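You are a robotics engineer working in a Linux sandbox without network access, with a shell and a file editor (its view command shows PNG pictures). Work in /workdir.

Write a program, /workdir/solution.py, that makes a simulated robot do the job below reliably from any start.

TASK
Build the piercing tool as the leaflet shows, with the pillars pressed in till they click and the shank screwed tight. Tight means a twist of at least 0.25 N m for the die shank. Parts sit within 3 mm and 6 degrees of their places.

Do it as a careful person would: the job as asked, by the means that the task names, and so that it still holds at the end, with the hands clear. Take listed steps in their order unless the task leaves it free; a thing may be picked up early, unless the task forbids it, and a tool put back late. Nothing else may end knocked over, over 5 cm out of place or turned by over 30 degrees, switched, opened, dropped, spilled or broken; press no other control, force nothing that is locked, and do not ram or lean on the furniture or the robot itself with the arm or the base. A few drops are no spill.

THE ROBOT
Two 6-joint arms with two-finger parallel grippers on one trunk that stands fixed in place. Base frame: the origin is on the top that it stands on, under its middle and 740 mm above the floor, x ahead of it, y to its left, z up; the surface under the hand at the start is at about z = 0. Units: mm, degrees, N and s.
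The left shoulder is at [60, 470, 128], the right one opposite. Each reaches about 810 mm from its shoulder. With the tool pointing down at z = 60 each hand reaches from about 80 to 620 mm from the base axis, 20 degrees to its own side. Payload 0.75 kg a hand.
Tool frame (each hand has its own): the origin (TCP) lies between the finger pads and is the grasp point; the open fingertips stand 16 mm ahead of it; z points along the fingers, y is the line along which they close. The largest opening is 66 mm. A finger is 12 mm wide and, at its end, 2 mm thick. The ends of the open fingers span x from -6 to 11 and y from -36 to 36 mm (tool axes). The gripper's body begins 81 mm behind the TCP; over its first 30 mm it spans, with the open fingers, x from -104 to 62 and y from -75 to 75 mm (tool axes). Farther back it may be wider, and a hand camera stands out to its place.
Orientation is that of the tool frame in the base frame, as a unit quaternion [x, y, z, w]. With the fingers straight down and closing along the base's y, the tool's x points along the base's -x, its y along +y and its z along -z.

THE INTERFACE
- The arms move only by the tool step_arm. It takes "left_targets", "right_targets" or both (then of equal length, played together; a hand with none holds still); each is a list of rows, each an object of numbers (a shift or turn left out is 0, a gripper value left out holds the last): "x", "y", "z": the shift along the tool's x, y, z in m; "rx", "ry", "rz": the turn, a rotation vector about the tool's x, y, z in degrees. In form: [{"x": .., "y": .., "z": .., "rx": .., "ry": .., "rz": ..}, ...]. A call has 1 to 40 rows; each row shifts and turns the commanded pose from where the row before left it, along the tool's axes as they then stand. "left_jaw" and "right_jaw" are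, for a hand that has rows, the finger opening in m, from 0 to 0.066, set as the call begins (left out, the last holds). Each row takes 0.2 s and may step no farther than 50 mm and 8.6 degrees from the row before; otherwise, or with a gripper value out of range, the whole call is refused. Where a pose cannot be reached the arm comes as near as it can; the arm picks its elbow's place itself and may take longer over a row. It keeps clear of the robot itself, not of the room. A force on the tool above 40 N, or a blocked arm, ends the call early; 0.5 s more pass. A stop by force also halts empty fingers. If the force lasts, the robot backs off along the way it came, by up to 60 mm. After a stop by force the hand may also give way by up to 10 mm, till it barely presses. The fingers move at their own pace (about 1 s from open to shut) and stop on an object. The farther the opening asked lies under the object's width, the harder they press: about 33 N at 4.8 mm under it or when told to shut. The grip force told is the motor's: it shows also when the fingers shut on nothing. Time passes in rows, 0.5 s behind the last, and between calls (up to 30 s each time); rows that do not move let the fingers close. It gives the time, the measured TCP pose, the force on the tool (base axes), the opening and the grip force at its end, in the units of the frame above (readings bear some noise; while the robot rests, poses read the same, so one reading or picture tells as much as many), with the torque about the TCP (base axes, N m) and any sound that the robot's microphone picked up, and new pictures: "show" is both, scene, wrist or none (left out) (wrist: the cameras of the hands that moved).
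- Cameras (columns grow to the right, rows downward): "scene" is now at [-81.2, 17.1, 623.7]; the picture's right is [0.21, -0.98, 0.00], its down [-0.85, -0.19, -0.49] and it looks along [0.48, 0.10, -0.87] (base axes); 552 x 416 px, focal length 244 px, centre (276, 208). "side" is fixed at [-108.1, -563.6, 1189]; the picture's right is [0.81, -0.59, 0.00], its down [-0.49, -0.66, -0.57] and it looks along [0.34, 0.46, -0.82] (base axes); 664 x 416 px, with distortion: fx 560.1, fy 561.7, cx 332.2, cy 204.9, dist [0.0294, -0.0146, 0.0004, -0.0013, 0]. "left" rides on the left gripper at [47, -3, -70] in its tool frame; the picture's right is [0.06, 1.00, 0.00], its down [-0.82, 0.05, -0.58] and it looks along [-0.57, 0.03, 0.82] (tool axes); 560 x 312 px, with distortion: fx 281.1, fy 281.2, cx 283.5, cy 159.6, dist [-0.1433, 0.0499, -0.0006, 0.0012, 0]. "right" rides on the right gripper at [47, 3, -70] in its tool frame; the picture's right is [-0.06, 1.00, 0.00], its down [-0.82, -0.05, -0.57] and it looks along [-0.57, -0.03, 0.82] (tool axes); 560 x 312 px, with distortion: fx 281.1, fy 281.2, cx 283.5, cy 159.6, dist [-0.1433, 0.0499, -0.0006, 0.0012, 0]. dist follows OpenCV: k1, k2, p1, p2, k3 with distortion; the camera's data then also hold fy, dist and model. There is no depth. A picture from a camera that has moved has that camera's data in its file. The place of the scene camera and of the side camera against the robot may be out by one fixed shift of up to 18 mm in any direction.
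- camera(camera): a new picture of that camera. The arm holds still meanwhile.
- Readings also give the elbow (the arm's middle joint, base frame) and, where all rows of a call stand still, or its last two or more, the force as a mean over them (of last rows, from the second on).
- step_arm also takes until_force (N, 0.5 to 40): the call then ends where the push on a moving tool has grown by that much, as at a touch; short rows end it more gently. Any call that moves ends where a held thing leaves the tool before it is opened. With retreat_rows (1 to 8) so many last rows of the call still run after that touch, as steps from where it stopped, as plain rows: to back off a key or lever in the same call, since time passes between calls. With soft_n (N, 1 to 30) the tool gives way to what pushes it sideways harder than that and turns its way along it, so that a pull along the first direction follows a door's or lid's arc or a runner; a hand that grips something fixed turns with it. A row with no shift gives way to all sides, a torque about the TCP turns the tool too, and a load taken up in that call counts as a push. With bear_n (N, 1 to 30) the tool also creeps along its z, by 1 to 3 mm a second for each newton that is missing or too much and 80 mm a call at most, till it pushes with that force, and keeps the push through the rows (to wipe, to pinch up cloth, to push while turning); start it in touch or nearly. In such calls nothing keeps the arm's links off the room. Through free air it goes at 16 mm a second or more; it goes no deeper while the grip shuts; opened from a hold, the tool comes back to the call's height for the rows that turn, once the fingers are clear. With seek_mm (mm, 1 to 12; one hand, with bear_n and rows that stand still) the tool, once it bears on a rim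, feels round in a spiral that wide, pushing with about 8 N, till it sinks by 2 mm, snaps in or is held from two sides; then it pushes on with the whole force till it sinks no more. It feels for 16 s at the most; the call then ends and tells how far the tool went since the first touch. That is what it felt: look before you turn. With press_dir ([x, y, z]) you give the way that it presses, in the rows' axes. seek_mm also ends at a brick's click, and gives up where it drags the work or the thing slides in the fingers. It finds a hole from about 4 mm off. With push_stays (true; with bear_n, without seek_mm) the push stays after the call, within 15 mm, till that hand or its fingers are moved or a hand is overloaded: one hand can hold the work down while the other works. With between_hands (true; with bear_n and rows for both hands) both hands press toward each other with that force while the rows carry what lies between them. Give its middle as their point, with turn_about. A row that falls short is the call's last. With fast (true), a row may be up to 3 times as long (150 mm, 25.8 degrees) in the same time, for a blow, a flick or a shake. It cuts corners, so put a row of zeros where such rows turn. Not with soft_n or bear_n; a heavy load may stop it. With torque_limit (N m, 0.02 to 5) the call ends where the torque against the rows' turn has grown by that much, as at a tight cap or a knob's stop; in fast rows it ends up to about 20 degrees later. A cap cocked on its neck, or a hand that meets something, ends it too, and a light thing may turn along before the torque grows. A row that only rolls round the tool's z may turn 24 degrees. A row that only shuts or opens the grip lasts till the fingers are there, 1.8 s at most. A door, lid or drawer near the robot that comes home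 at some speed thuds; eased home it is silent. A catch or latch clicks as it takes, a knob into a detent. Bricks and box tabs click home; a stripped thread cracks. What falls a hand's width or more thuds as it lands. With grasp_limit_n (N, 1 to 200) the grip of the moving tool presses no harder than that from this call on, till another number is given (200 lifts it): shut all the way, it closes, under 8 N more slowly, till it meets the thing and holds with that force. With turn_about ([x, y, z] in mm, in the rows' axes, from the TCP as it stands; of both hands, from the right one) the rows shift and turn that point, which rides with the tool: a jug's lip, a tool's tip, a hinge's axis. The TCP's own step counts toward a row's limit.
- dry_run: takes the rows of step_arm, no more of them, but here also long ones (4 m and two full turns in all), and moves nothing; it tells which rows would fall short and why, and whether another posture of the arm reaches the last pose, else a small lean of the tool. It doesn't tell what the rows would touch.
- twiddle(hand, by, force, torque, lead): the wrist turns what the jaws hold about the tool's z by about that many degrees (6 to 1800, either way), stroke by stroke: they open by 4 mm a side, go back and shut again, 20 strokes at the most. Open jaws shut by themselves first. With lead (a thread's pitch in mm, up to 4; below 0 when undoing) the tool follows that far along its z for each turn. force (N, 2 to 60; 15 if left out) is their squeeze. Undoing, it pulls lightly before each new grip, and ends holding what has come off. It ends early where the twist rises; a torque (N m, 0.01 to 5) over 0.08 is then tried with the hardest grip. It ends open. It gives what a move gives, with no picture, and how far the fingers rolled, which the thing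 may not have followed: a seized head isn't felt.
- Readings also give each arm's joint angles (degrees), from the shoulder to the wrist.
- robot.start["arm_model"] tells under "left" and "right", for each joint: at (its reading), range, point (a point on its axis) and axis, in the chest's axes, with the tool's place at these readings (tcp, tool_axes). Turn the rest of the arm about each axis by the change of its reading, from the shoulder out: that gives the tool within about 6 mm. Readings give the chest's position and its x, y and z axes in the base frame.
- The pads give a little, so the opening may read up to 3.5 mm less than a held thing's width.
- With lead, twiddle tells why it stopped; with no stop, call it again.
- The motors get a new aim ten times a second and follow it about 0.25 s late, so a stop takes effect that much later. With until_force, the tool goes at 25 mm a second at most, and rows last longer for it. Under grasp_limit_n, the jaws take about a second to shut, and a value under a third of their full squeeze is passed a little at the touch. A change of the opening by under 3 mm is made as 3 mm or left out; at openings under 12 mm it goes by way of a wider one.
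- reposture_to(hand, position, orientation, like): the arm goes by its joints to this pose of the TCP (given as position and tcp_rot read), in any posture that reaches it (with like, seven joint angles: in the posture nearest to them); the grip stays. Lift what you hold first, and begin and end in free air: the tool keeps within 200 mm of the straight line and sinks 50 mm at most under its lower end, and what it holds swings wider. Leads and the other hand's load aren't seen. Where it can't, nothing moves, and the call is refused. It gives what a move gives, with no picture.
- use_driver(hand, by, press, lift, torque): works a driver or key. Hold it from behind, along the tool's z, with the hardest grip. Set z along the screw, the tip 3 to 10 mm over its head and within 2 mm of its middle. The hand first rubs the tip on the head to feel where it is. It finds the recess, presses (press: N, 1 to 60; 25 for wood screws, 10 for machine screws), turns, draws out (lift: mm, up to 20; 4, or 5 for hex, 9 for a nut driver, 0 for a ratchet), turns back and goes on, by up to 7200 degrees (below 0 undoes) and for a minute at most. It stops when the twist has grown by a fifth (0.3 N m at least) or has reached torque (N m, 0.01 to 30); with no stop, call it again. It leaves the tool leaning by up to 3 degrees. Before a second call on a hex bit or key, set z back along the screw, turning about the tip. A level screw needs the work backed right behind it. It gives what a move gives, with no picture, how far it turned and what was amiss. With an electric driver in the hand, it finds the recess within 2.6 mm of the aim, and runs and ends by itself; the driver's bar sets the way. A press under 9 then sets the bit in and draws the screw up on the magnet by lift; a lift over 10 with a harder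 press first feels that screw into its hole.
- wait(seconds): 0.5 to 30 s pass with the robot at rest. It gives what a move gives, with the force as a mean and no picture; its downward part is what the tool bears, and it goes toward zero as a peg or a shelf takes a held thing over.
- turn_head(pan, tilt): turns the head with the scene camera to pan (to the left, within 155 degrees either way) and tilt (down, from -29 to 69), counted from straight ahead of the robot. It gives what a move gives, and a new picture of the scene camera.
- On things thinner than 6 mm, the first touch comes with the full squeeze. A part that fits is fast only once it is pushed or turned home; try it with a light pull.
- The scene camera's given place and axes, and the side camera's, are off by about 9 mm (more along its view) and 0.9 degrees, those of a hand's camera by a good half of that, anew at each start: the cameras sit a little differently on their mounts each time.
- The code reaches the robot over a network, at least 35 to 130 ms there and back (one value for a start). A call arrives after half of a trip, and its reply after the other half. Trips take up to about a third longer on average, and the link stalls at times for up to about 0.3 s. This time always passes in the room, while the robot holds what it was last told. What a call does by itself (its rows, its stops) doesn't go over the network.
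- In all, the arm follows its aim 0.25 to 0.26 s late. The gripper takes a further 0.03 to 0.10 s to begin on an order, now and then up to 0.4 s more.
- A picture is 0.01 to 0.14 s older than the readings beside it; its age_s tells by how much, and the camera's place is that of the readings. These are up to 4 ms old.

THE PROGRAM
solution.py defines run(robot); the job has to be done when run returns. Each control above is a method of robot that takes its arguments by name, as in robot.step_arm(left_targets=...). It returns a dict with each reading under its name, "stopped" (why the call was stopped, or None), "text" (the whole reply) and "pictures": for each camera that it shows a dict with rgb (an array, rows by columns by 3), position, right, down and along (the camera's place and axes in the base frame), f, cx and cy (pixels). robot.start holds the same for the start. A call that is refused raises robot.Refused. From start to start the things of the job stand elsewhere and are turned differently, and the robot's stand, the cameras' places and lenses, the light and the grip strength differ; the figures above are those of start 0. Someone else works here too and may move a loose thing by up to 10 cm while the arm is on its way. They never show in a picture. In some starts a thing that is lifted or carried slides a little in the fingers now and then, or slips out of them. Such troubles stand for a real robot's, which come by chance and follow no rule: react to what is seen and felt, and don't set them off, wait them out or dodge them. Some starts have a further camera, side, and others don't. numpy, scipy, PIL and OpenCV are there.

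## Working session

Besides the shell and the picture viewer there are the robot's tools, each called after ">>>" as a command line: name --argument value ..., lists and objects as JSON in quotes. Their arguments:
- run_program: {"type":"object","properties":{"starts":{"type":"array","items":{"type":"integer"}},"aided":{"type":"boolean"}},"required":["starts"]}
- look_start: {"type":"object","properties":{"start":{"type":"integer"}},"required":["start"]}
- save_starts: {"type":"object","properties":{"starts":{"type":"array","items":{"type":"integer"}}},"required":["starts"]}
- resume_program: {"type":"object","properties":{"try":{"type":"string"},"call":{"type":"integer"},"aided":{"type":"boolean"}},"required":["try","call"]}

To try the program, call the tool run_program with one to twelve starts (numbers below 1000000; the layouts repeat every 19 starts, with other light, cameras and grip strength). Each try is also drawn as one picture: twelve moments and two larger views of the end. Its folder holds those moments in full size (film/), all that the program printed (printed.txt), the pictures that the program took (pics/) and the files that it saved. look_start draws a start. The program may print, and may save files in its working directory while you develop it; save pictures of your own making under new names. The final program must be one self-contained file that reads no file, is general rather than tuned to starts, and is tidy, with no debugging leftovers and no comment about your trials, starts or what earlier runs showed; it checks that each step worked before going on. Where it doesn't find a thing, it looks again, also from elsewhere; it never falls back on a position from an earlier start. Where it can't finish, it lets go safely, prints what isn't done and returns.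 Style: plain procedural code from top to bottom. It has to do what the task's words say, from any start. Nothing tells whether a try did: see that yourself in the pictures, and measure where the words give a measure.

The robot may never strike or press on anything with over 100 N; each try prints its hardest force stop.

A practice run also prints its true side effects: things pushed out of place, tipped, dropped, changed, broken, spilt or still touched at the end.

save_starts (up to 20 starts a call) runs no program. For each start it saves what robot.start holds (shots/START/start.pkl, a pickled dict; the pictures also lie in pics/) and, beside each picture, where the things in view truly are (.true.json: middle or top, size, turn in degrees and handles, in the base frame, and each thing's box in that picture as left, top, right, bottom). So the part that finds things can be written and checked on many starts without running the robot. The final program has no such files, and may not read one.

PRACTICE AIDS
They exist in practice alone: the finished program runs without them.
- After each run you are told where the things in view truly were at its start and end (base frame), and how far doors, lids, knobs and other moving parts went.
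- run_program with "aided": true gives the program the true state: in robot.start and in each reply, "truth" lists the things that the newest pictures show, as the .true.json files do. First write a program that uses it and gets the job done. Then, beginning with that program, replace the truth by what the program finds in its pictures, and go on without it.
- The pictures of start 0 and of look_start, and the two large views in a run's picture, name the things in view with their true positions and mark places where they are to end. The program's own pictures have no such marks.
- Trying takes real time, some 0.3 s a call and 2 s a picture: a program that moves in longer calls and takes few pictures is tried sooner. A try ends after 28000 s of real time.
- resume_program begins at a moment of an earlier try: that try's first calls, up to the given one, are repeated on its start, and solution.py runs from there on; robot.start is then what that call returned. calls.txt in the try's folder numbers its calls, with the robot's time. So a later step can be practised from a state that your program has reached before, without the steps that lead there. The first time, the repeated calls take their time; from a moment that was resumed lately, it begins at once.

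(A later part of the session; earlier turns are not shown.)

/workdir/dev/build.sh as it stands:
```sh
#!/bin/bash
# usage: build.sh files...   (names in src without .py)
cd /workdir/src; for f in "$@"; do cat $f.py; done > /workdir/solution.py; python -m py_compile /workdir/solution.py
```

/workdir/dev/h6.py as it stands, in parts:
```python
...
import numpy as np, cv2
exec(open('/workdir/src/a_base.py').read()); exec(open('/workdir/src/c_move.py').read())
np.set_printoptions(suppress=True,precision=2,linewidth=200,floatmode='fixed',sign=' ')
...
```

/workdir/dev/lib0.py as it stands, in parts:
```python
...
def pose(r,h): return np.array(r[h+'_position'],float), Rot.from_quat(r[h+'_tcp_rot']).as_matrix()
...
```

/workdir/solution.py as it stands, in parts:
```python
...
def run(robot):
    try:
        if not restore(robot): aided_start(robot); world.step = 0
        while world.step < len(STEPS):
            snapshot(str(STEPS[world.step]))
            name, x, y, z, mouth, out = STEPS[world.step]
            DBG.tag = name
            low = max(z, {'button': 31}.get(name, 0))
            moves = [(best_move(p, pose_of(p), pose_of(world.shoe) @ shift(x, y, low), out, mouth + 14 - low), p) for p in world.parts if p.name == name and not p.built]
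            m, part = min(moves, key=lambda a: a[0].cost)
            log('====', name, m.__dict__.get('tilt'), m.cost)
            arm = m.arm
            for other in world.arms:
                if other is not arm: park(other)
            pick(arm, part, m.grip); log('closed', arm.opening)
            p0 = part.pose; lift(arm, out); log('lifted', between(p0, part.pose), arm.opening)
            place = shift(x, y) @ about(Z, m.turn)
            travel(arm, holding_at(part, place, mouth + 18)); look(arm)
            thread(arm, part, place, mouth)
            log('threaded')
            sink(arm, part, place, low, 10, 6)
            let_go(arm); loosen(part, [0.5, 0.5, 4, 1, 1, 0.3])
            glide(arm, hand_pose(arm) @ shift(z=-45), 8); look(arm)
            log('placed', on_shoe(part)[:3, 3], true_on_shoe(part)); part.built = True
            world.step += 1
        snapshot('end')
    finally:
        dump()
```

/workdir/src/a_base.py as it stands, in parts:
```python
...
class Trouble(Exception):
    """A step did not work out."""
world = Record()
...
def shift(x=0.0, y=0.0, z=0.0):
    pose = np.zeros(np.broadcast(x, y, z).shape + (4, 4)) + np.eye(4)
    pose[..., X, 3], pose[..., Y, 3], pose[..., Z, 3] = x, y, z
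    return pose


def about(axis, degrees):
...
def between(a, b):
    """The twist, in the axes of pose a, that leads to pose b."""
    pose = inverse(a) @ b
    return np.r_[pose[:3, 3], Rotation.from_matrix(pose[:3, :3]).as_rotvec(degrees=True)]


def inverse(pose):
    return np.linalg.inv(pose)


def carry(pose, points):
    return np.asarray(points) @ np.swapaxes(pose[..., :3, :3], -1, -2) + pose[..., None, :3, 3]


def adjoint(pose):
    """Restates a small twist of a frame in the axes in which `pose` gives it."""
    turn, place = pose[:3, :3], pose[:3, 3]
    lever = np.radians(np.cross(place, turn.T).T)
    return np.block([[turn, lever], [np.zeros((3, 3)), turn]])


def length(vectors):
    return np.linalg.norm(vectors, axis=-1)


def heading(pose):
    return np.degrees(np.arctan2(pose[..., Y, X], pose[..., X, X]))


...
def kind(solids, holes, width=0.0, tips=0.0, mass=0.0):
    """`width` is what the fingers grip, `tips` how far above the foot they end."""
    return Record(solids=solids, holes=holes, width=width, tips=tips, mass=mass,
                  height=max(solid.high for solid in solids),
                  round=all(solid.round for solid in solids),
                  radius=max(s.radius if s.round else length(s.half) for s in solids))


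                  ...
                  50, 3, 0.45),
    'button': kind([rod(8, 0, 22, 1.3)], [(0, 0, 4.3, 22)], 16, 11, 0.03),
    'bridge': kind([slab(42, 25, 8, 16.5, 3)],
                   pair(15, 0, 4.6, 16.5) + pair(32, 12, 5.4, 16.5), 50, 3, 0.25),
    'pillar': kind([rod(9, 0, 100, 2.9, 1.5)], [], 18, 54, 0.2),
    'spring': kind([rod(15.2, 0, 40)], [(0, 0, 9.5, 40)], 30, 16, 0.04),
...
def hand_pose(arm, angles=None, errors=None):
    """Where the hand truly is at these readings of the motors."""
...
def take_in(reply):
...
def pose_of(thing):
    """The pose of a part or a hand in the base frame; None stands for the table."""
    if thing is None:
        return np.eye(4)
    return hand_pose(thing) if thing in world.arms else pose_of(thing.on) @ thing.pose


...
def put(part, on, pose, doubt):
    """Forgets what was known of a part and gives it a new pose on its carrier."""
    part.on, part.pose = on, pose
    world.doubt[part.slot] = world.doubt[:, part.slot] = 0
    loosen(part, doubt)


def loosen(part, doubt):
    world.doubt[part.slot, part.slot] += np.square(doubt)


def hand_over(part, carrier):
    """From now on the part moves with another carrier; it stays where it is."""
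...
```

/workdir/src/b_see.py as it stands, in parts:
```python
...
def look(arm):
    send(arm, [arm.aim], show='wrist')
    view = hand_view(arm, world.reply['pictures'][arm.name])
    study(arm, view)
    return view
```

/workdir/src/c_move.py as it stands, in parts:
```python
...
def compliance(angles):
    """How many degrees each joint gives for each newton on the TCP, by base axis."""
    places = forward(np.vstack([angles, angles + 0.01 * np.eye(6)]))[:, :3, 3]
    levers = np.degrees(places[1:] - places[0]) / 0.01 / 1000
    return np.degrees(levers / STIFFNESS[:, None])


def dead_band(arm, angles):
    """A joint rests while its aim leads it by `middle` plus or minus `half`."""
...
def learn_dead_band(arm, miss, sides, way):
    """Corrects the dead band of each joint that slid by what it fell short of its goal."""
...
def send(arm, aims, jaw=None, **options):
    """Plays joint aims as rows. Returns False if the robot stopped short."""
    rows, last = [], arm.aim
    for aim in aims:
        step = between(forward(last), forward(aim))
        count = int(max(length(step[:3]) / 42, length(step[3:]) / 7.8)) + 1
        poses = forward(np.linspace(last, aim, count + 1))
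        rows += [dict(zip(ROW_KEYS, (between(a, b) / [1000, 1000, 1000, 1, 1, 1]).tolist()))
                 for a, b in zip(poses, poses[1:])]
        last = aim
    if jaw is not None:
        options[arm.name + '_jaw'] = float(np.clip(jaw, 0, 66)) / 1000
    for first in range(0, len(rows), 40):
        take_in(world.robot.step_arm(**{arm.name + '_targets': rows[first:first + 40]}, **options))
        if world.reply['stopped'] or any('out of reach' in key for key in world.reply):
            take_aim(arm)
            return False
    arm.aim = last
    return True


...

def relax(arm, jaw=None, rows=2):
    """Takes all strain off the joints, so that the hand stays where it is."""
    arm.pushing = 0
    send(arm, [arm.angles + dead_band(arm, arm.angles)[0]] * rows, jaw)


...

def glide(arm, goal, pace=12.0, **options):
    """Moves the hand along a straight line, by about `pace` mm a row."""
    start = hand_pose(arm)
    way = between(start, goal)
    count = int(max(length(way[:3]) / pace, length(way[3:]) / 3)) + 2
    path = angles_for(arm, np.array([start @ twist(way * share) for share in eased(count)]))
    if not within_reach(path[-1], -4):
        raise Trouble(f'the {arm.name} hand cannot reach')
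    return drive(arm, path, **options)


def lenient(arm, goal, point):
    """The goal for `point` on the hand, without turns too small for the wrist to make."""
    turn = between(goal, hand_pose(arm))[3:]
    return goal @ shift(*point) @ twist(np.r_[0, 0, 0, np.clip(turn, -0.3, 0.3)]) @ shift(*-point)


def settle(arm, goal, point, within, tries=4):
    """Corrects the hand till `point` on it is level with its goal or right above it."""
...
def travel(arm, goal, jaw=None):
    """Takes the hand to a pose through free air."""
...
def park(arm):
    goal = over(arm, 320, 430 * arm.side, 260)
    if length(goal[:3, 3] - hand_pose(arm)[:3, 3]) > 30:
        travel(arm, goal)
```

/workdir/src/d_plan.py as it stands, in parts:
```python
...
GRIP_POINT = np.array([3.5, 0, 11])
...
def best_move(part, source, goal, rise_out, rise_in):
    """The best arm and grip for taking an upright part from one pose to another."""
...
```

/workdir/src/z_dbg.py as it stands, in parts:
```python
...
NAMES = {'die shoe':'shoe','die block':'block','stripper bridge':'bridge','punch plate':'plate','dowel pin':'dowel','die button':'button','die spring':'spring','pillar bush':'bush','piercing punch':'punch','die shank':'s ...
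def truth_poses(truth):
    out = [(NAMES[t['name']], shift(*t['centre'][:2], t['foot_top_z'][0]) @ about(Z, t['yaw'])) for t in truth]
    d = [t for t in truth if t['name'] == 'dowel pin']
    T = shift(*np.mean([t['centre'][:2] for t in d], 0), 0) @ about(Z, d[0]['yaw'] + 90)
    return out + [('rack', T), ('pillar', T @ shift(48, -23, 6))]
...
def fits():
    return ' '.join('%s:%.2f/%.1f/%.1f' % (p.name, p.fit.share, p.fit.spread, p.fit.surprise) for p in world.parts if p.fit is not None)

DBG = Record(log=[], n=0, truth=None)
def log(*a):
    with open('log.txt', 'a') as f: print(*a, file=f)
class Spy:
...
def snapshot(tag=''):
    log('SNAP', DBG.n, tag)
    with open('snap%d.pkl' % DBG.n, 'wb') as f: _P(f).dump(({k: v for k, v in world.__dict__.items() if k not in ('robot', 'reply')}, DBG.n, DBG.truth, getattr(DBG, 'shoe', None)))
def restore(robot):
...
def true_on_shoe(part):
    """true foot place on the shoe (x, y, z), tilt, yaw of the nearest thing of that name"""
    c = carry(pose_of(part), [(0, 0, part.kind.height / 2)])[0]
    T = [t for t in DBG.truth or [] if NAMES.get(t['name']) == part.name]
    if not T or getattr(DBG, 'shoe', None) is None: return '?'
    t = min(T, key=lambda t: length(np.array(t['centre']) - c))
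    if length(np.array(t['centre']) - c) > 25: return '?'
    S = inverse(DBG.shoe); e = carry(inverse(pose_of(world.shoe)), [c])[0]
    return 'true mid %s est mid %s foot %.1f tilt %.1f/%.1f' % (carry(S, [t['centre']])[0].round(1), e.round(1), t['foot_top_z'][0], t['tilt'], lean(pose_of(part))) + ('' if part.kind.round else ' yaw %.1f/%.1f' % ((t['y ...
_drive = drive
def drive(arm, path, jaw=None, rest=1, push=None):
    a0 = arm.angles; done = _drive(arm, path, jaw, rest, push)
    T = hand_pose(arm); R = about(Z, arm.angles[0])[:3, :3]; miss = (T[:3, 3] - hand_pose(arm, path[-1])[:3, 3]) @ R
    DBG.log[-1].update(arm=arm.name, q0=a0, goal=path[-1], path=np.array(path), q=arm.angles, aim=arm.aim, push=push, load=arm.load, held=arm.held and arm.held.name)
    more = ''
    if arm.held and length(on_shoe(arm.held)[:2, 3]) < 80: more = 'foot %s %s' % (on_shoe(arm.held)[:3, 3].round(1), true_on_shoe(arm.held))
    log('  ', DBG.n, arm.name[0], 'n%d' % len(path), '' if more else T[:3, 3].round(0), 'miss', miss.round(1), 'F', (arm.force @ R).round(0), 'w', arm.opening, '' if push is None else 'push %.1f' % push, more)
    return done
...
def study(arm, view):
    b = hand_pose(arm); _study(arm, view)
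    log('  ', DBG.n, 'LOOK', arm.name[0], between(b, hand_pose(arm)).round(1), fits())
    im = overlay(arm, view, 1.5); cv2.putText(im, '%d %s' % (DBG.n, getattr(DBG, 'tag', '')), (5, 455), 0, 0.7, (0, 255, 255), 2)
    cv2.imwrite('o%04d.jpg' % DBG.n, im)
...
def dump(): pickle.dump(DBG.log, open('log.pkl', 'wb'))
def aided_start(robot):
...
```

```bash
cd /workdir; python - <<'E'
p='src/a_base.py'; s=open(p).read()
s=s.replace("16, 11, 0.03)","16, 15, 0.03)").replace("18, 54, 0.2)","18, 42, 0.2)")
open(p,'w').write(s)
p='src/c_move.py'; s=open(p).read()
a=s.index('def drive'); b=s.index('def relax')
s=s[:a]+'''def drive(arm, path, jaw=None, rest=1, push=None, shake=0.0):
    """Leads the joints through a path of readings, ahead of their friction.

    `push` is a downward force to build up; with it the hand is taken to be in touch.
    `shake` swings the wrist's aim round by so many degrees, which frees a part that binds.
    """
    middle, half = dead_band(arm, arm.angles)
    sides = np.clip((arm.aim - arm.angles - middle - arm.pushing) / half, -1, 1)
    start, last, aims = arm.angles, arm.angles, []
    for row, angles in enumerate(path, 1):
        middle, half = dead_band(arm, angles)
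        arm.pushing = -compliance(angles)[:, Z] * (push or 0) * min(1, 3 * row / len(path))
        sides = np.clip(sides + (angles - last) / [0.03, 0.06, 0.05, 0.1, 0.1, 0.15], -1, 1)
        leads = np.clip(sides + 2 * arm.pushing / half, -1, 1)
        swing = shake * min(1, row / 2, (len(path) - row) / 3) * np.exp(1.3j * row)
        aims.append(angles + middle + half * leads + arm.pushing + [0, 0, 0, 1.2 * swing.real, swing.imag, 0])
        last = angles
    done = send(arm, aims + aims[-1:] * rest, jaw)
    if done and push is None:
        learn_dead_band(arm, last - arm.angles, sides, min(1, length(last - start) / 20))
    return done


'''+s[b:]
s=s.replace('''def glide(arm, goal, pace=12.0, **options):''','''def glide(arm, goal, pace=12.0, rows=2, **options):''').replace("length(way[3:]) / 3)) + 2","length(way[3:]) / 3)) + rows")
open(p,'w').write(s)
p='src/z_dbg.py'; s=open(p).read()
s=s.replace("def drive(arm, path, jaw=None, rest=1, push=None):\n    a0 = arm.angles; done = _drive(arm, path, jaw, rest, push)","def drive(arm, path, jaw=None, rest=1, push=None, shake=0.0):\n    a0 = arm.angles; done = _drive(arm, path, jaw, rest, push, shake)")
s=s.replace("'true mid %s est mid %s foot %.1f tilt %.1f/%.1f' % (carry(S, [t['centre']])[0].round(1), e.round(1), t['foot_top_z'][0],","'err %s z %.0f tilt %.0f/%.1f' % ((e - carry(S, [t['centre']])[0]).round(1), t['foot_top_z'][0],")
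s=s.replace("def log(*a):\n    with open('log.txt', 'a') as f: print(*a, file=f)","def log(*a):\n    with open('log.txt', 'a') as f: print(' '.join(' '.join(map(str, a)).split()).replace('[ ', '[').replace(' ]', ']'), file=f)")
s=s.replace("log('  ', DBG.n, 'LOOK', arm.name[0], between(b, hand_pose(arm)).round(1), fits())","log('  ', DBG.n, 'LOOK', arm.name[0], between(b, hand_pose(arm)).round(1), true_on_shoe(arm.held) if arm.held else '', fits())")
open(p,'w').write(s)
E
cat > src/e_hands.py <<'E'


# ---------------------------------------------------------------- taking and fitting a part

def pick(arm, part, grip):
    shape = part.kind
    travel(arm, pose_of(part) @ grip @ shift(z=shape.tips - shape.height - 14), min(66, shape.width + 18))
    look(arm)
    glide(arm, pose_of(part) @ grip @ shift(z=-6), 6)
    look(arm)
    glide(arm, lenient(arm, pose_of(part) @ grip, GRIP_POINT), 2)
    settle(arm, pose_of(part) @ grip, GRIP_POINT, 1.0)
    relax(arm, 0, 4)
    hand_over(part, arm)
    arm.held = part
    loosen(part, [0.7, 0.7, 0.3, 1, 1, 0.1 if shape.round else 1])


def may_have_slipped(part, pivot, slide=0.3):
    """Allows for a held part having turned between the pads and slid along them."""
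    slope = adjoint(inverse(part.pose) @ shift(*GRIP_POINT))
    spread = slope * [slide / 2, 0.05, slide, pivot / 6, pivot, pivot / 6]
    world.doubt[np.ix_(part.slot, part.slot)] += spread @ spread.T


def lift(arm, rise):
    arm.load = arm.held.kind.mass
    glide(arm, shift(z=rise) @ hand_pose(arm), 5, push=-1)
    may_have_slipped(arm.held, 1)
    look(arm)


def on_shoe(part):
    return inverse(pose_of(world.shoe)) @ pose_of(part)


def holding_at(part, place, height):
    """The hand's pose with the held part's foot at a height over a place on the shoe."""
    return pose_of(world.shoe) @ place @ shift(z=height) @ inverse(part.pose)


def work(arm, place, way, push):
    """Moves the held part along its guide, upright. Returns how far it went down."""
    part = arm.held
    foot = on_shoe(part)
    here = shift(*foot[:2, 3] + np.clip(place[:2, 3] - foot[:2, 3], -0.4, 0.4)) @ about(Z, heading(place))
    goal = lenient(arm, holding_at(part, here, foot[Z, 3] - way), part.pose[:3, 3])
    glide(arm, goal, 3, rows=10 if abs(push) > 1 else 2, push=push, shake=0.8 * (abs(push) > 1))
    return foot[Z, 3] - on_shoe(part)[Z, 3]


def sink(arm, place, depth, most, stride):
    """Works the held part down to a depth with at most that force. Returns the height reached."""
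    push = 1
    while True:
        left = on_shoe(arm.held)[Z, 3] - depth
        if left < 0.7 or push > most:
            return left + depth
        way = min(stride if push == 1 else 1.5, left)
        gained = work(arm, place, way, push)
        if gained > 0.6 * way + push / 3 - 0.4:
            push = 1
        elif gained < 0.8 or push == 1:
            push += 3


HOPS = [(0, 0), (0, 0)] + [(reach * np.cos(angle), reach * np.sin(angle))
                           for reach, count in ((1.0, 5), (2.0, 7))
                           for angle in np.arange(count) * 4 * np.pi / count]


def thread(arm, place, mouth):
    """Sets the held part into its guide; where it lands on the rim, it hops and tries again."""
    part = arm.held
    for hop in HOPS[:7]:
        target = shift(*hop) @ place
        glide(arm, holding_at(part, target, mouth + 9), 4)
        look(arm)
        glide(arm, lenient(arm, holding_at(part, target, mouth + 4), part.pose[:3, 3]), 2)
        settle(arm, holding_at(part, target, mouth + 4), part.pose[:3, 3], 0.8, 2)
        glide(arm, lenient(arm, holding_at(part, target, mouth - 1.5), part.pose[:3, 3]), 2, push=0)
        height = sink(arm, place, mouth - 6, 4, 2)
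        if height < mouth - 0.8:
            height = sink(arm, place, mouth - 6, 10, 2)
        if height < mouth - 4:
            return
        for pull in (3, 6, 9):
            if on_shoe(part)[Z, 3] < mouth + 2:
                work(arm, place, -3, -pull)
        may_have_slipped(part, 3)
        look(arm)
    raise Trouble(f'the {part.name} does not go on')


def let_go(arm):
    part = arm.held
    hand_over(part, world.shoe)
    arm.held, arm.load = None, 0.0
    relax(arm, min(66, part.kind.width + 9), 4)
E
cat > src/t1.py <<'E'
STEPS = [('dowel', 32, 12, 10, 24), ('dowel', -32, -12, 10, 24), ('block', 0, 0, 24, 60),
         ('button', 15, 0, 24, 40), ('button', -15, 0, 24, 40), ('bridge', 0, 0, 40, 52),
         ('pillar', 64, 0, 4, 24), ('pillar', -64, 0, 4, 24)]
def cheat(part):
    T = [T for n, T in truth_poses2(DBG.truth) if n == part.name and all(length(T[:3, 3] - pose_of(o)[:3, 3]) > 10 for o in world.parts if o is not part and o.name == n)]
    if T and part.name not in ('dowel', 'pillar'):
        T = min(T, key=lambda T: length(T[:3, 3] - pose_of(part)[:3, 3]))
        if length(T[:2, 3] - pose_of(part)[:2, 3]) > 6:
            log('CHEAT moved', part.name); put(part, None, T, [2, 2, 0.05, 0.03, 0.03, 0.1 if part.kind.round else 2]); return True
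def truth_poses2(truth): return [(NAMES[t['name']], shift(*t['centre'][:2], t['foot_top_z'][0]) @ about(Z, t['yaw'])) for t in truth]
def run(robot):
    try:
        if not restore(robot): aided_start(robot); world.step = 0
        while world.step < len(STEPS):
            snapshot(str(STEPS[world.step]))
            name, x, y, z, mouth = STEPS[world.step]
            DBG.tag = name
            low = z + {'button': 1.5, 'punch': 0.5}.get(name, 0); out = 26 if name in ('dowel', 'pillar') else 15
            while True:
                moves = [(best_move(p, pose_of(p), pose_of(world.shoe) @ shift(x, y, low), out, mouth + 14 - low), p) for p in world.parts if p.name == name and not p.built]
                m, part = min(moves, key=lambda a: a[0].cost)
                log('====', name, m.__dict__.get('tilt'), m.cost)
                arm = m.arm
                for other in world.arms:
                    if other is not arm: park(other)
                travel(arm, pose_of(part) @ m.grip @ shift(z=part.kind.tips - part.kind.height - 50)); look(arm)
                take_in(world.robot.step_arm(**{arm.name + '_targets': [{}]}, show='scene'))
                if not cheat(part): break
            pick(arm, part, m.grip); log('closed', arm.opening)
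            p0 = part.pose; lift(arm, out); log('lifted', between(p0, part.pose), arm.opening)
            place = shift(x, y) @ about(Z, m.turn)
            travel(arm, holding_at(part, place, mouth + 18)); look(arm)
            thread(arm, place, mouth)
            log('threaded')
            sink(arm, place, low, 10, 6)
            if name == 'pillar':
                for push in (14, 18, 22, 26, 30, 34):
                    work(arm, place, 0.5, push)
                    if 'click' in world.reply['text']: log('CLICK', world.reply['text'][-300:]); break
            let_go(arm)
            put(part, world.shoe, place @ shift(z=part.pose[Z, 3] - 0.5), [0.25, 0.25, 3, 1, 1, 0.3])
            glide(arm, hand_pose(arm) @ shift(z=part.kind.tips - part.kind.height - 20), 8); look(arm)
            log('placed', on_shoe(part)[:3, 3], true_on_shoe(part)); part.built = True
            world.step += 1
        snapshot('end')
    finally:
        dump()
E
dev/build.sh a_base b_see c_move d_plan e_hands z_dbg t1
```

```text
(no output)
```

>>> run_program --starts '[0,1,2,4,5,7]' --aided true

```text
start 0: the program crashed; ended at 259 s after 128 calls; force stops 0; side effects: none; picture: runs/018_start0/film.png
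truly, at the start (base frame, mm): die shoe middle [358.0, 71.0, 12.0], turned -94.0 degrees; die block middle [142.0, 210.0, 8.0], turned -36.0 degrees; stripper bridge middle [462.0, 282.0, 9.0], turned -111.0 degrees; punch plate middle [204.0, -118.0, 17.0], turned 91.0 degrees; dowel pin middle [354.0, -63.0, 31.0], turned -93.0 degrees; die button middle [375.0, 265.0, 11.0], turned -149.0 degrees; die spring middle [250.0, 112.0, 20.0], turned -110.0 degrees; pillar bush middle [469.0, -263.0, 12.0], turned 47.0 degrees; piercing punch middle [259.0, -99.0, 19.0], turned 97.0 degrees; dowel pin middle [352.0, -109.0, 31.0], turned -93.0 degrees; die button middle [402.0, -205.0, 11.0], turned -166.0 degrees; die spring middle [238.0, 202.0, 20.0], turned 84.0 degrees; pillar bush middle [483.0, 6.0, 12.0], turned 105.0 degrees; piercing punch middle [499.0, 104.0, 19.0], turned -38.0 degrees; die shank middle [228.0, 466.0, 21.0], turned -21.0 degrees; guide pillar middle [402.0, -65.0, 56.0], turned -93.0 degrees
truly, at the end (base frame, mm): die shoe middle [358.0, 71.0, 12.0], turned -94.0 degrees; die block middle [358.0, 69.0, 65.0], turned -95.0 degrees; stripper bridge middle [462.0, 282.0, 9.0], turned -111.0 degrees; punch plate middle [204.0, -118.0, 17.0], turned 91.0 degrees; dowel pin middle [349.0, 105.0, 38.0], turned -97.0 degrees; die button middle [375.0, 265.0, 11.0], turned -149.0 degrees; die spring middle [250.0, 112.0, 20.0], turned -110.0 degrees; pillar bush middle [469.0, -263.0, 12.0], turned 47.0 degrees; piercing punch middle [259.0, -99.0, 19.0], turned 97.0 degrees; dowel pin middle [367.0, 38.0, 35.0], turned -62.0 degrees; die button middle [402.0, -205.0, 11.0], turned -166.0 degrees; die spring middle [238.0, 202.0, 20.0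], turned 84.0 degrees; pillar bush middle [483.0, 6.0, 12.0], turned 105.0 degrees; piercing punch middle [499.0, 104.0, 19.0], turned -38.0 degrees; die shank middle [228.0, 466.0, 21.0], turned -21.0 degrees; guide pillar middle [402.0, -65.0, 56.0], turned -93.0 degrees
Traceback (most recent call last):
  File "solution.py", line 1151, in run
    arm = m.arm
          ^^^^^
AttributeError: 'Record' object has no attribute 'arm'

start 1: the program crashed; ended at 295 s after 143 calls; force stops 0; side effects: none; picture: runs/018_start1/film.png
truly, at the start (base frame, mm): die shoe middle [346.0, 1.0, 12.0], turned -88.0 degrees; die block middle [161.0, 123.0, 8.0], turned -164.0 degrees; stripper bridge middle [225.0, 262.0, 9.0], turned -165.0 degrees; punch plate middle [166.0, -123.0, 17.0], turned 11.0 degrees; dowel pin middle [423.0, -127.0, 31.0], turned -90.0 degrees; die button middle [517.0, 290.0, 11.0], turned -136.0 degrees; die spring middle [353.0, 234.0, 20.0], turned 152.0 degrees; pillar bush middle [492.0, -2.0, 12.0], turned 127.0 degrees; piercing punch middle [278.0, -115.0, 19.0], turned 3.0 degrees; dowel pin middle [423.0, -173.0, 31.0], turned -90.0 degrees; die button middle [322.0, 187.0, 11.0], turned -76.0 degrees; die spring middle [444.0, 284.0, 20.0], turned -63.0 degrees; pillar bush middle [339.0, -286.0, 12.0], turned 162.0 degrees; piercing punch middle [317.0, -199.0, 19.0], turned -150.0 degrees; die shank middle [263.0, 413.0, 21.0], turned -102.0 degrees; guide pillar middle [471.0, -127.0, 56.0], turned -90.0 degrees
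truly, at the end (base frame, mm): die shoe middle [346.0, 2.0, 12.0], turned -88.0 degrees; die block middle [345.0, 2.0, 32.0], turned 92.0 degrees; stripper bridge middle [225.0, 262.0, 9.0], turned -165.0 degrees; punch plate middle [166.0, -123.0, 17.0], turned 11.0 degrees; dowel pin middle [333.0, 33.0, 35.0], turned -63.0 degrees; die button middle [345.0, -12.0, 39.0], turned -103.0 degrees; die spring middle [353.0, 234.0, 20.0], turned 152.0 degrees; pillar bush middle [492.0, -2.0, 12.0], turned 127.0 degrees; piercing punch middle [278.0, -115.0, 19.0], turned 3.0 degrees; dowel pin middle [359.0, -30.0, 35.0], turned -45.0 degrees; die button middle [322.0, 187.0, 11.0], turned -76.0 degrees; die spring middle [444.0, 284.0, 20.0], turned -63.0 degrees; pillar bush middle [339.0, -286.0, 12.0], turned 162.0 degrees; piercing punch middle [317.0, -199.0, 19.0], turned -150.0 degrees; die shank middle [263.0, 413.0, 21.0], turned -102.0 degrees; guide pillar middle [471.0, -127.0, 56.0], turned -90.0 degrees
Traceback (most recent call last):
  File "solution.py", line 1151, in run
    arm = m.arm
          ^^^^^
AttributeError: 'Record' object has no attribute 'arm'

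start 2: the program crashed; ended at 191 s after 96 calls; force stops 0; side effects: none; picture: runs/018_start2/film.png
truly, at the start (base frame, mm): die shoe middle [352.0, 24.0, 12.0], turned -88.0 degrees; die block middle [490.0, 417.0, 8.0], turned -34.0 degrees; stripper bridge middle [449.0, 169.0, 9.0], turned 179.0 degrees; punch plate middle [283.0, 228.0, 17.0], turned -91.0 degrees; dowel pin middle [449.0, -132.0, 31.0], turned -89.0 degrees; die button middle [430.0, 5.0, 11.0], turned 126.0 degrees; die spring middle [239.0, 15.0, 20.0], turned -92.0 degrees; pillar bush middle [444.0, 67.0, 12.0], turned -59.0 degrees; piercing punch middle [438.0, -252.0, 19.0], turned 36.0 degrees; dowel pin middle [449.0, -178.0, 31.0], turned -89.0 degrees; die button middle [493.0, -11.0, 11.0], turned -33.0 degrees; die spring middle [389.0, 344.0, 20.0], turned 3.0 degrees; pillar bush middle [169.0, -13.0, 12.0], turned 168.0 degrees; piercing punch middle [343.0, -215.0, 19.0], turned 69.0 degrees; die shank middle [360.0, 229.0, 21.0], turned 107.0 degrees; guide pillar middle [497.0, -132.0, 56.0], turned -89.0 degrees
truly, at the end (base frame, mm): die shoe middle [352.0, 24.0, 12.0], turned -88.0 degrees; die block middle [352.0, 24.0, 32.0], turned -88.0 degrees; stripper bridge middle [449.0, 169.0, 9.0], turned 179.0 degrees; punch plate middle [283.0, 228.0, 17.0], turned -91.0 degrees; dowel pin middle [339.0, 56.0, 35.0], turned -56.0 degrees; die button middle [430.0, 5.0, 11.0], turned 126.0 degrees; die spring middle [239.0, 15.0, 20.0], turned -92.0 degrees; pillar bush middle [444.0, 67.0, 12.0], turned -59.0 degrees; piercing punch middle [438.0, -252.0, 19.0], turned 36.0 degrees; dowel pin middle [365.0, -7.0, 35.0], turned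 -31.0 degrees; die button middle [493.0, -11.0, 11.0], turned -33.0 degrees; die spring middle [389.0, 344.0, 20.0], turned 3.0 degrees; pillar bush middle [169.0, -13.0, 12.0], turned 168.0 degrees; piercing punch middle [343.0, -215.0, 19.0], turned 69.0 degrees; die shank middle [360.0, 229.0, 21.0], turned 107.0 degrees; guide pillar middle [497.0, -132.0, 56.0], turned -89.0 degrees
Traceback (most recent call last):
  File "solution.py", line 1151, in run
    arm = m.arm
          ^^^^^
AttributeError: 'Record' object has no attribute 'arm'

start 4: the program crashed; ended at 239 s after 120 calls; force stops 0; side effects: none; picture: runs/018_start4/film.png
truly, at the start (base frame, mm): die shoe middle [359.0, 74.0, 12.0], turned -92.0 degrees; die block middle [215.0, 290.0, 8.0], turned -34.0 degrees; stripper bridge middle [398.0, 355.0, 9.0], turned -43.0 degrees; punch plate middle [152.0, 24.0, 17.0], turned 161.0 degrees; dowel pin middle [385.0, -84.0, 31.0], turned -98.0 degrees; die button middle [151.0, 103.0, 11.0], turned -36.0 degrees; die spring middle [417.0, 225.0, 20.0], turned -20.0 degrees; pillar bush middle [487.0, -4.0, 12.0], turned -126.0 degrees; piercing punch middle [354.0, 282.0, 19.0], turned -83.0 degrees; dowel pin middle [379.0, -130.0, 31.0], turned -98.0 degrees; die button middle [438.0, 68.0, 11.0], turned 71.0 degrees; die spring middle [485.0, 62.0, 20.0], turned 160.0 degrees; pillar bush middle [270.0, -218.0, 12.0], turned -71.0 degrees; piercing punch middle [195.0, -78.0, 19.0], turned 178.0 degrees; die shank middle [373.0, 450.0, 21.0], turned 163.0 degrees; guide pillar middle [432.0, -90.0, 56.0], turned -98.0 degrees
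truly, at the end (base frame, mm): die shoe middle [359.0, 74.0, 12.0], turned -92.0 degrees; die block middle [359.0, 74.0, 32.0], turned -93.0 degrees; stripper bridge middle [398.0, 355.0, 9.0], turned -43.0 degrees; punch plate middle [152.0, 24.0, 17.0], turned 161.0 degrees; dowel pin middle [349.0, 107.0, 42.0], turned -90.0 degrees; die button middle [151.0, 103.0, 11.0], turned -36.0 degrees; die spring middle [417.0, 225.0, 20.0], turned -20.0 degrees; pillar bush middle [487.0, -4.0, 12.0], turned -126.0 degrees; piercing punch middle [354.0, 282.0, 19.0], turned -83.0 degrees; dowel pin middle [370.0, 42.0, 35.0], turned -59.0 degrees; die button middle [438.0, 68.0, 11.0], turned 71.0 degrees; die spring middle [485.0, 62.0, 20.0], turned 160.0 degrees; pillar bush middle [270.0, -218.0, 12.0], turned -71.0 degrees; piercing punch middle [195.0, -78.0, 19.0], turned 178.0 degrees; die shank middle [373.0, 450.0, 21.0], turned 163.0 degrees; guide pillar middle [432.0, -90.0, 56.0], turned -98.0 degrees
Traceback (most recent call last):
  File "solution.py", line 1151, in run
    arm = m.arm
          ^^^^^
AttributeError: 'Record' object has no attribute 'arm'

start 5: the program crashed; ended at 216 s after 107 calls; force stops 0; side effects: none; picture: runs/018_start5/film.png
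truly, at the start (base frame, mm): die shoe middle [356.0, 1.0, 12.0], turned -92.0 degrees; die block middle [278.0, 179.0, 8.0], turned -143.0 degrees; stripper bridge middle [475.0, 195.0, 9.0], turned -108.0 degrees; punch plate middle [179.0, -75.0, 17.0], turned 25.0 degrees; dowel pin middle [396.0, -165.0, 31.0], turned -96.0 degrees; die button middle [461.0, -31.0, 11.0], turned -6.0 degrees; die spring middle [159.0, 312.0, 20.0], turned -113.0 degrees; pillar bush middle [331.0, -275.0, 12.0], turned 115.0 degrees; piercing punch middle [174.0, 44.0, 19.0], turned 166.0 degrees; dowel pin middle [392.0, -210.0, 31.0], turned -96.0 degrees; die button middle [454.0, 73.0, 11.0], turned -3.0 degrees; die spring middle [244.0, 271.0, 20.0], turned -110.0 degrees; pillar bush middle [519.0, -238.0, 12.0], turned 167.0 degrees; piercing punch middle [409.0, -280.0, 19.0], turned -122.0 degrees; die shank middle [409.0, 292.0, 21.0], turned -106.0 degrees; guide pillar middle [444.0, -169.0, 56.0], turned -96.0 degrees
truly, at the end (base frame, mm): die shoe middle [356.0, 1.0, 12.0], turned -92.0 degrees; die block middle [356.0, 0.0, 32.0], turned 88.0 degrees; stripper bridge middle [475.0, 195.0, 9.0], turned -108.0 degrees; punch plate middle [179.0, -75.0, 17.0], turned 25.0 degrees; dowel pin middle [345.0, 33.0, 35.0], turned -62.0 degrees; die button middle [461.0, -31.0, 11.0], turned -6.0 degrees; die spring middle [159.0, 312.0, 20.0], turned -113.0 degrees; pillar bush middle [331.0, -275.0, 12.0], turned 115.0 degrees; piercing punch middle [174.0, 44.0, 19.0], turned 166.0 degrees; dowel pin middle [367.0, -32.0, 35.0], turned -49.0 degrees; die button middle [454.0, 73.0, 11.0], turned -3.0 degrees; die spring middle [244.0, 271.0, 20.0], turned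 -110.0 degrees; pillar bush middle [519.0, -238.0, 12.0], turned 167.0 degrees; piercing punch middle [409.0, -280.0, 19.0], turned -122.0 degrees; die shank middle [409.0, 292.0, 21.0], turned -106.0 degrees; guide pillar middle [444.0, -169.0, 56.0], turned -96.0 degrees
Traceback (most recent call last):
  File "solution.py", line 1151, in run
    arm = m.arm
          ^^^^^
AttributeError: 'Record' object has no attribute 'arm'

start 7: the program crashed; ended at 166 s after 75 calls; force stops 0; side effects: pd dowel0 is still touched; picture: runs/018_start7/film.png
truly, at the start (base frame, mm): die shoe middle [381.0, 56.0, 12.0], turned -78.0 degrees; die block middle [346.0, 390.0, 8.0], turned 86.0 degrees; stripper bridge middle [161.0, 140.0, 9.0], turned -154.0 degrees; punch plate middle [153.0, 20.0, 17.0], turned 30.0 degrees; dowel pin middle [427.0, -146.0, 31.0], turned -92.0 degrees; die button middle [218.0, -175.0, 11.0], turned -83.0 degrees; die spring middle [416.0, 222.0, 20.0], turned -110.0 degrees; pillar bush middle [294.0, -233.0, 12.0], turned -164.0 degrees; piercing punch middle [356.0, -78.0, 19.0], turned 165.0 degrees; dowel pin middle [426.0, -192.0, 31.0], turned -92.0 degrees; die button middle [473.0, -262.0, 11.0], turned 80.0 degrees; die spring middle [474.0, 417.0, 20.0], turned 39.0 degrees; pillar bush middle [272.0, -121.0, 12.0], turned -22.0 degrees; piercing punch middle [403.0, -329.0, 19.0], turned -28.0 degrees; die shank middle [188.0, 341.0, 21.0], turned -147.0 degrees; guide pillar middle [475.0, -148.0, 56.0], turned -92.0 degrees
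truly, at the end (base frame, mm): die shoe middle [381.0, 56.0, 12.0], turned -78.0 degrees; die block middle [346.0, 390.0, 8.0], turned 86.0 degrees; stripper bridge middle [161.0, 140.0, 9.0], turned -154.0 degrees; punch plate middle [153.0, 20.0, 17.0], turned 30.0 degrees; dowel pin middle [365.0, 89.0, 54.0], turned -84.0 degrees; die button middle [218.0, -175.0, 11.0], turned -83.0 degrees; die spring middle [416.0, 222.0, 20.0], turned -110.0 degrees; pillar bush middle [294.0, -233.0, 12.0], turned -164.0 degrees; piercing punch middle [356.0, -78.0, 19.0], turned 165.0 degrees; dowel pin middle [399.0, 26.0, 39.0], turned -76.0 degrees; die button middle [473.0, -262.0, 11.0], turned 80.0 degrees; die spring middle [474.0, 417.0, 20.0], turned 39.0 degrees; pillar bush middle [272.0, -121.0, 12.0], turned -22.0 degrees; piercing punch middle [403.0, -329.0, 19.0], turned -28.0 degrees; die shank middle [188.0, 341.0, 21.0], turned -147.0 degrees; guide pillar middle [475.0, -148.0, 56.0], turned -92.0 degrees
Traceback (most recent call last):
  File "solution.py", line 1161, in run
    thread(arm, place, mouth)
    ~~~~~~^^^^^^^^^^^^^^^^^^^
  File "solution.py", line 996, in thread
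    glide(arm, holding_at(part, target, mouth + 9), 4)
    ~~~~~^^^^^^^^^^^^^^^^^^^^^^^^^^^^^^^^^^^^^^^^^^^^^
  File "solution.py", line 707, in glide
    raise Trouble(f'the {arm.name} hand cannot reach')
<run_path>.Trouble: the right hand cannot reach
```

```bash
cd /workdir; for d in runs/018*; do echo $d; grep -h -E "====|placed|CLICK|CHEAT|!|SNAP" $d/log.txt | cut -c1-200 | sed 's/^\(SNAP [0-9]*\).*/\1/' | tr '\n' ' ' | sed 's/SNAP/\n/g'; echo; done
```

```text
runs/018_start0

 18 ==== dowel 8 0.7793333448335323 placed [32.01 11.99 9.81] err [-0.2 0.6 -0.2] z 10 tilt 0/0.3 
 44 ==== dowel 16 1.4634232311193736 placed [-31.99 -12.11 11.36] err [1.8 1. -4.6] z 16 tilt 7/1.1 
 78 ==== block 0 2.1820070724459626 placed [0. 0. 54.45] err [-2. -0.1 -2.6] z 50 tilt 10/0.0 yaw -1.0/0.0 
 128 ==== button None inf 
runs/018_start1

 18 ==== dowel 0 0.5940673360401341 placed [31.98 11.98 10.36] err [0.6 0.1 0.4] z 10 tilt 0/0.2 
 45 ==== dowel 8 0.7463729477201116 placed [-31.98 -11.96 10.33] err [0.4 -0.2 0.3] z 10 tilt 0/0.3 
 76 ==== block 0 2.522625402540245 placed [-0.09 0.08 23.71] err [0.9 0. -0.3] z 24 tilt 0/0.2 yaw 0.0/0.0 
 107 ==== button 24 6.8645756687322415 placed [14.68 -0.01 27.26] err [1.4 1.3 -0.7] z 27 tilt 3/1.7 
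 143 ==== button None inf 
runs/018_start2

 18 ==== dowel 0 0.5702916102822709 placed [31.98 12.04 10.94] err [0.3 0.1 0.9] z 10 tilt 0/0.6 
 43 ==== dowel 8 0.8962973702049862 placed [-32. -12.03 10.35] err [0.5 0.7 0.4] z 10 tilt 0/0.3 
 66 ==== block 0 2.1150092663735536 placed [0.36 0.3 24.31] err [0.4 0.3 0.3] z 24 tilt 0/0.6 yaw 0.0/0.0 
 96 ==== button None inf 
runs/018_start4

 18 ==== dowel 8 1.1805476173155123 placed [31.99 11.94 9.7] err [0.6 -0.1 -0.3] z 10 tilt 0/0.5 
 43 ==== dowel 24 2.708155173491376 placed [-31.98 -12.06 13.88] err [1.3 1. -4.1] z 17 tilt 6/0.6 
 75 ==== block 0 2.261399575915326 placed [0.03 0. 24.09] err [0.1 -0. 0.1] z 24 tilt 0/0.4 yaw -1.0/-0.2 
 120 ==== button None inf 
runs/018_start5

 18 ==== dowel 0 0.6179663273604232 placed [32.05 12.01 10.44] err [-0.4 0.8 0.4] z 10 tilt 0/0.4 
 47 ==== dowel 8 0.7591421553942332 placed [-32.01 -12.04 9.91] err [-0.4 -0.1 -0.1] z 10 tilt 0/0.4 
 74 ==== block 0 2.6088818894978507 placed [0.21 0.11 24.32] err [-0.7 0.1 0.3] z 24 tilt 0/0.8 yaw 0.0/0.1 
 107 ==== button None inf 
runs/018_start7

 18 ==== dowel 16 1.4412268581361503 placed [32.02 12. 11.31] err [-0.9 0.5 -2.7] z 14 tilt 5/0.4 
 50 ==== dowel 16 2.2827425204469436 
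```

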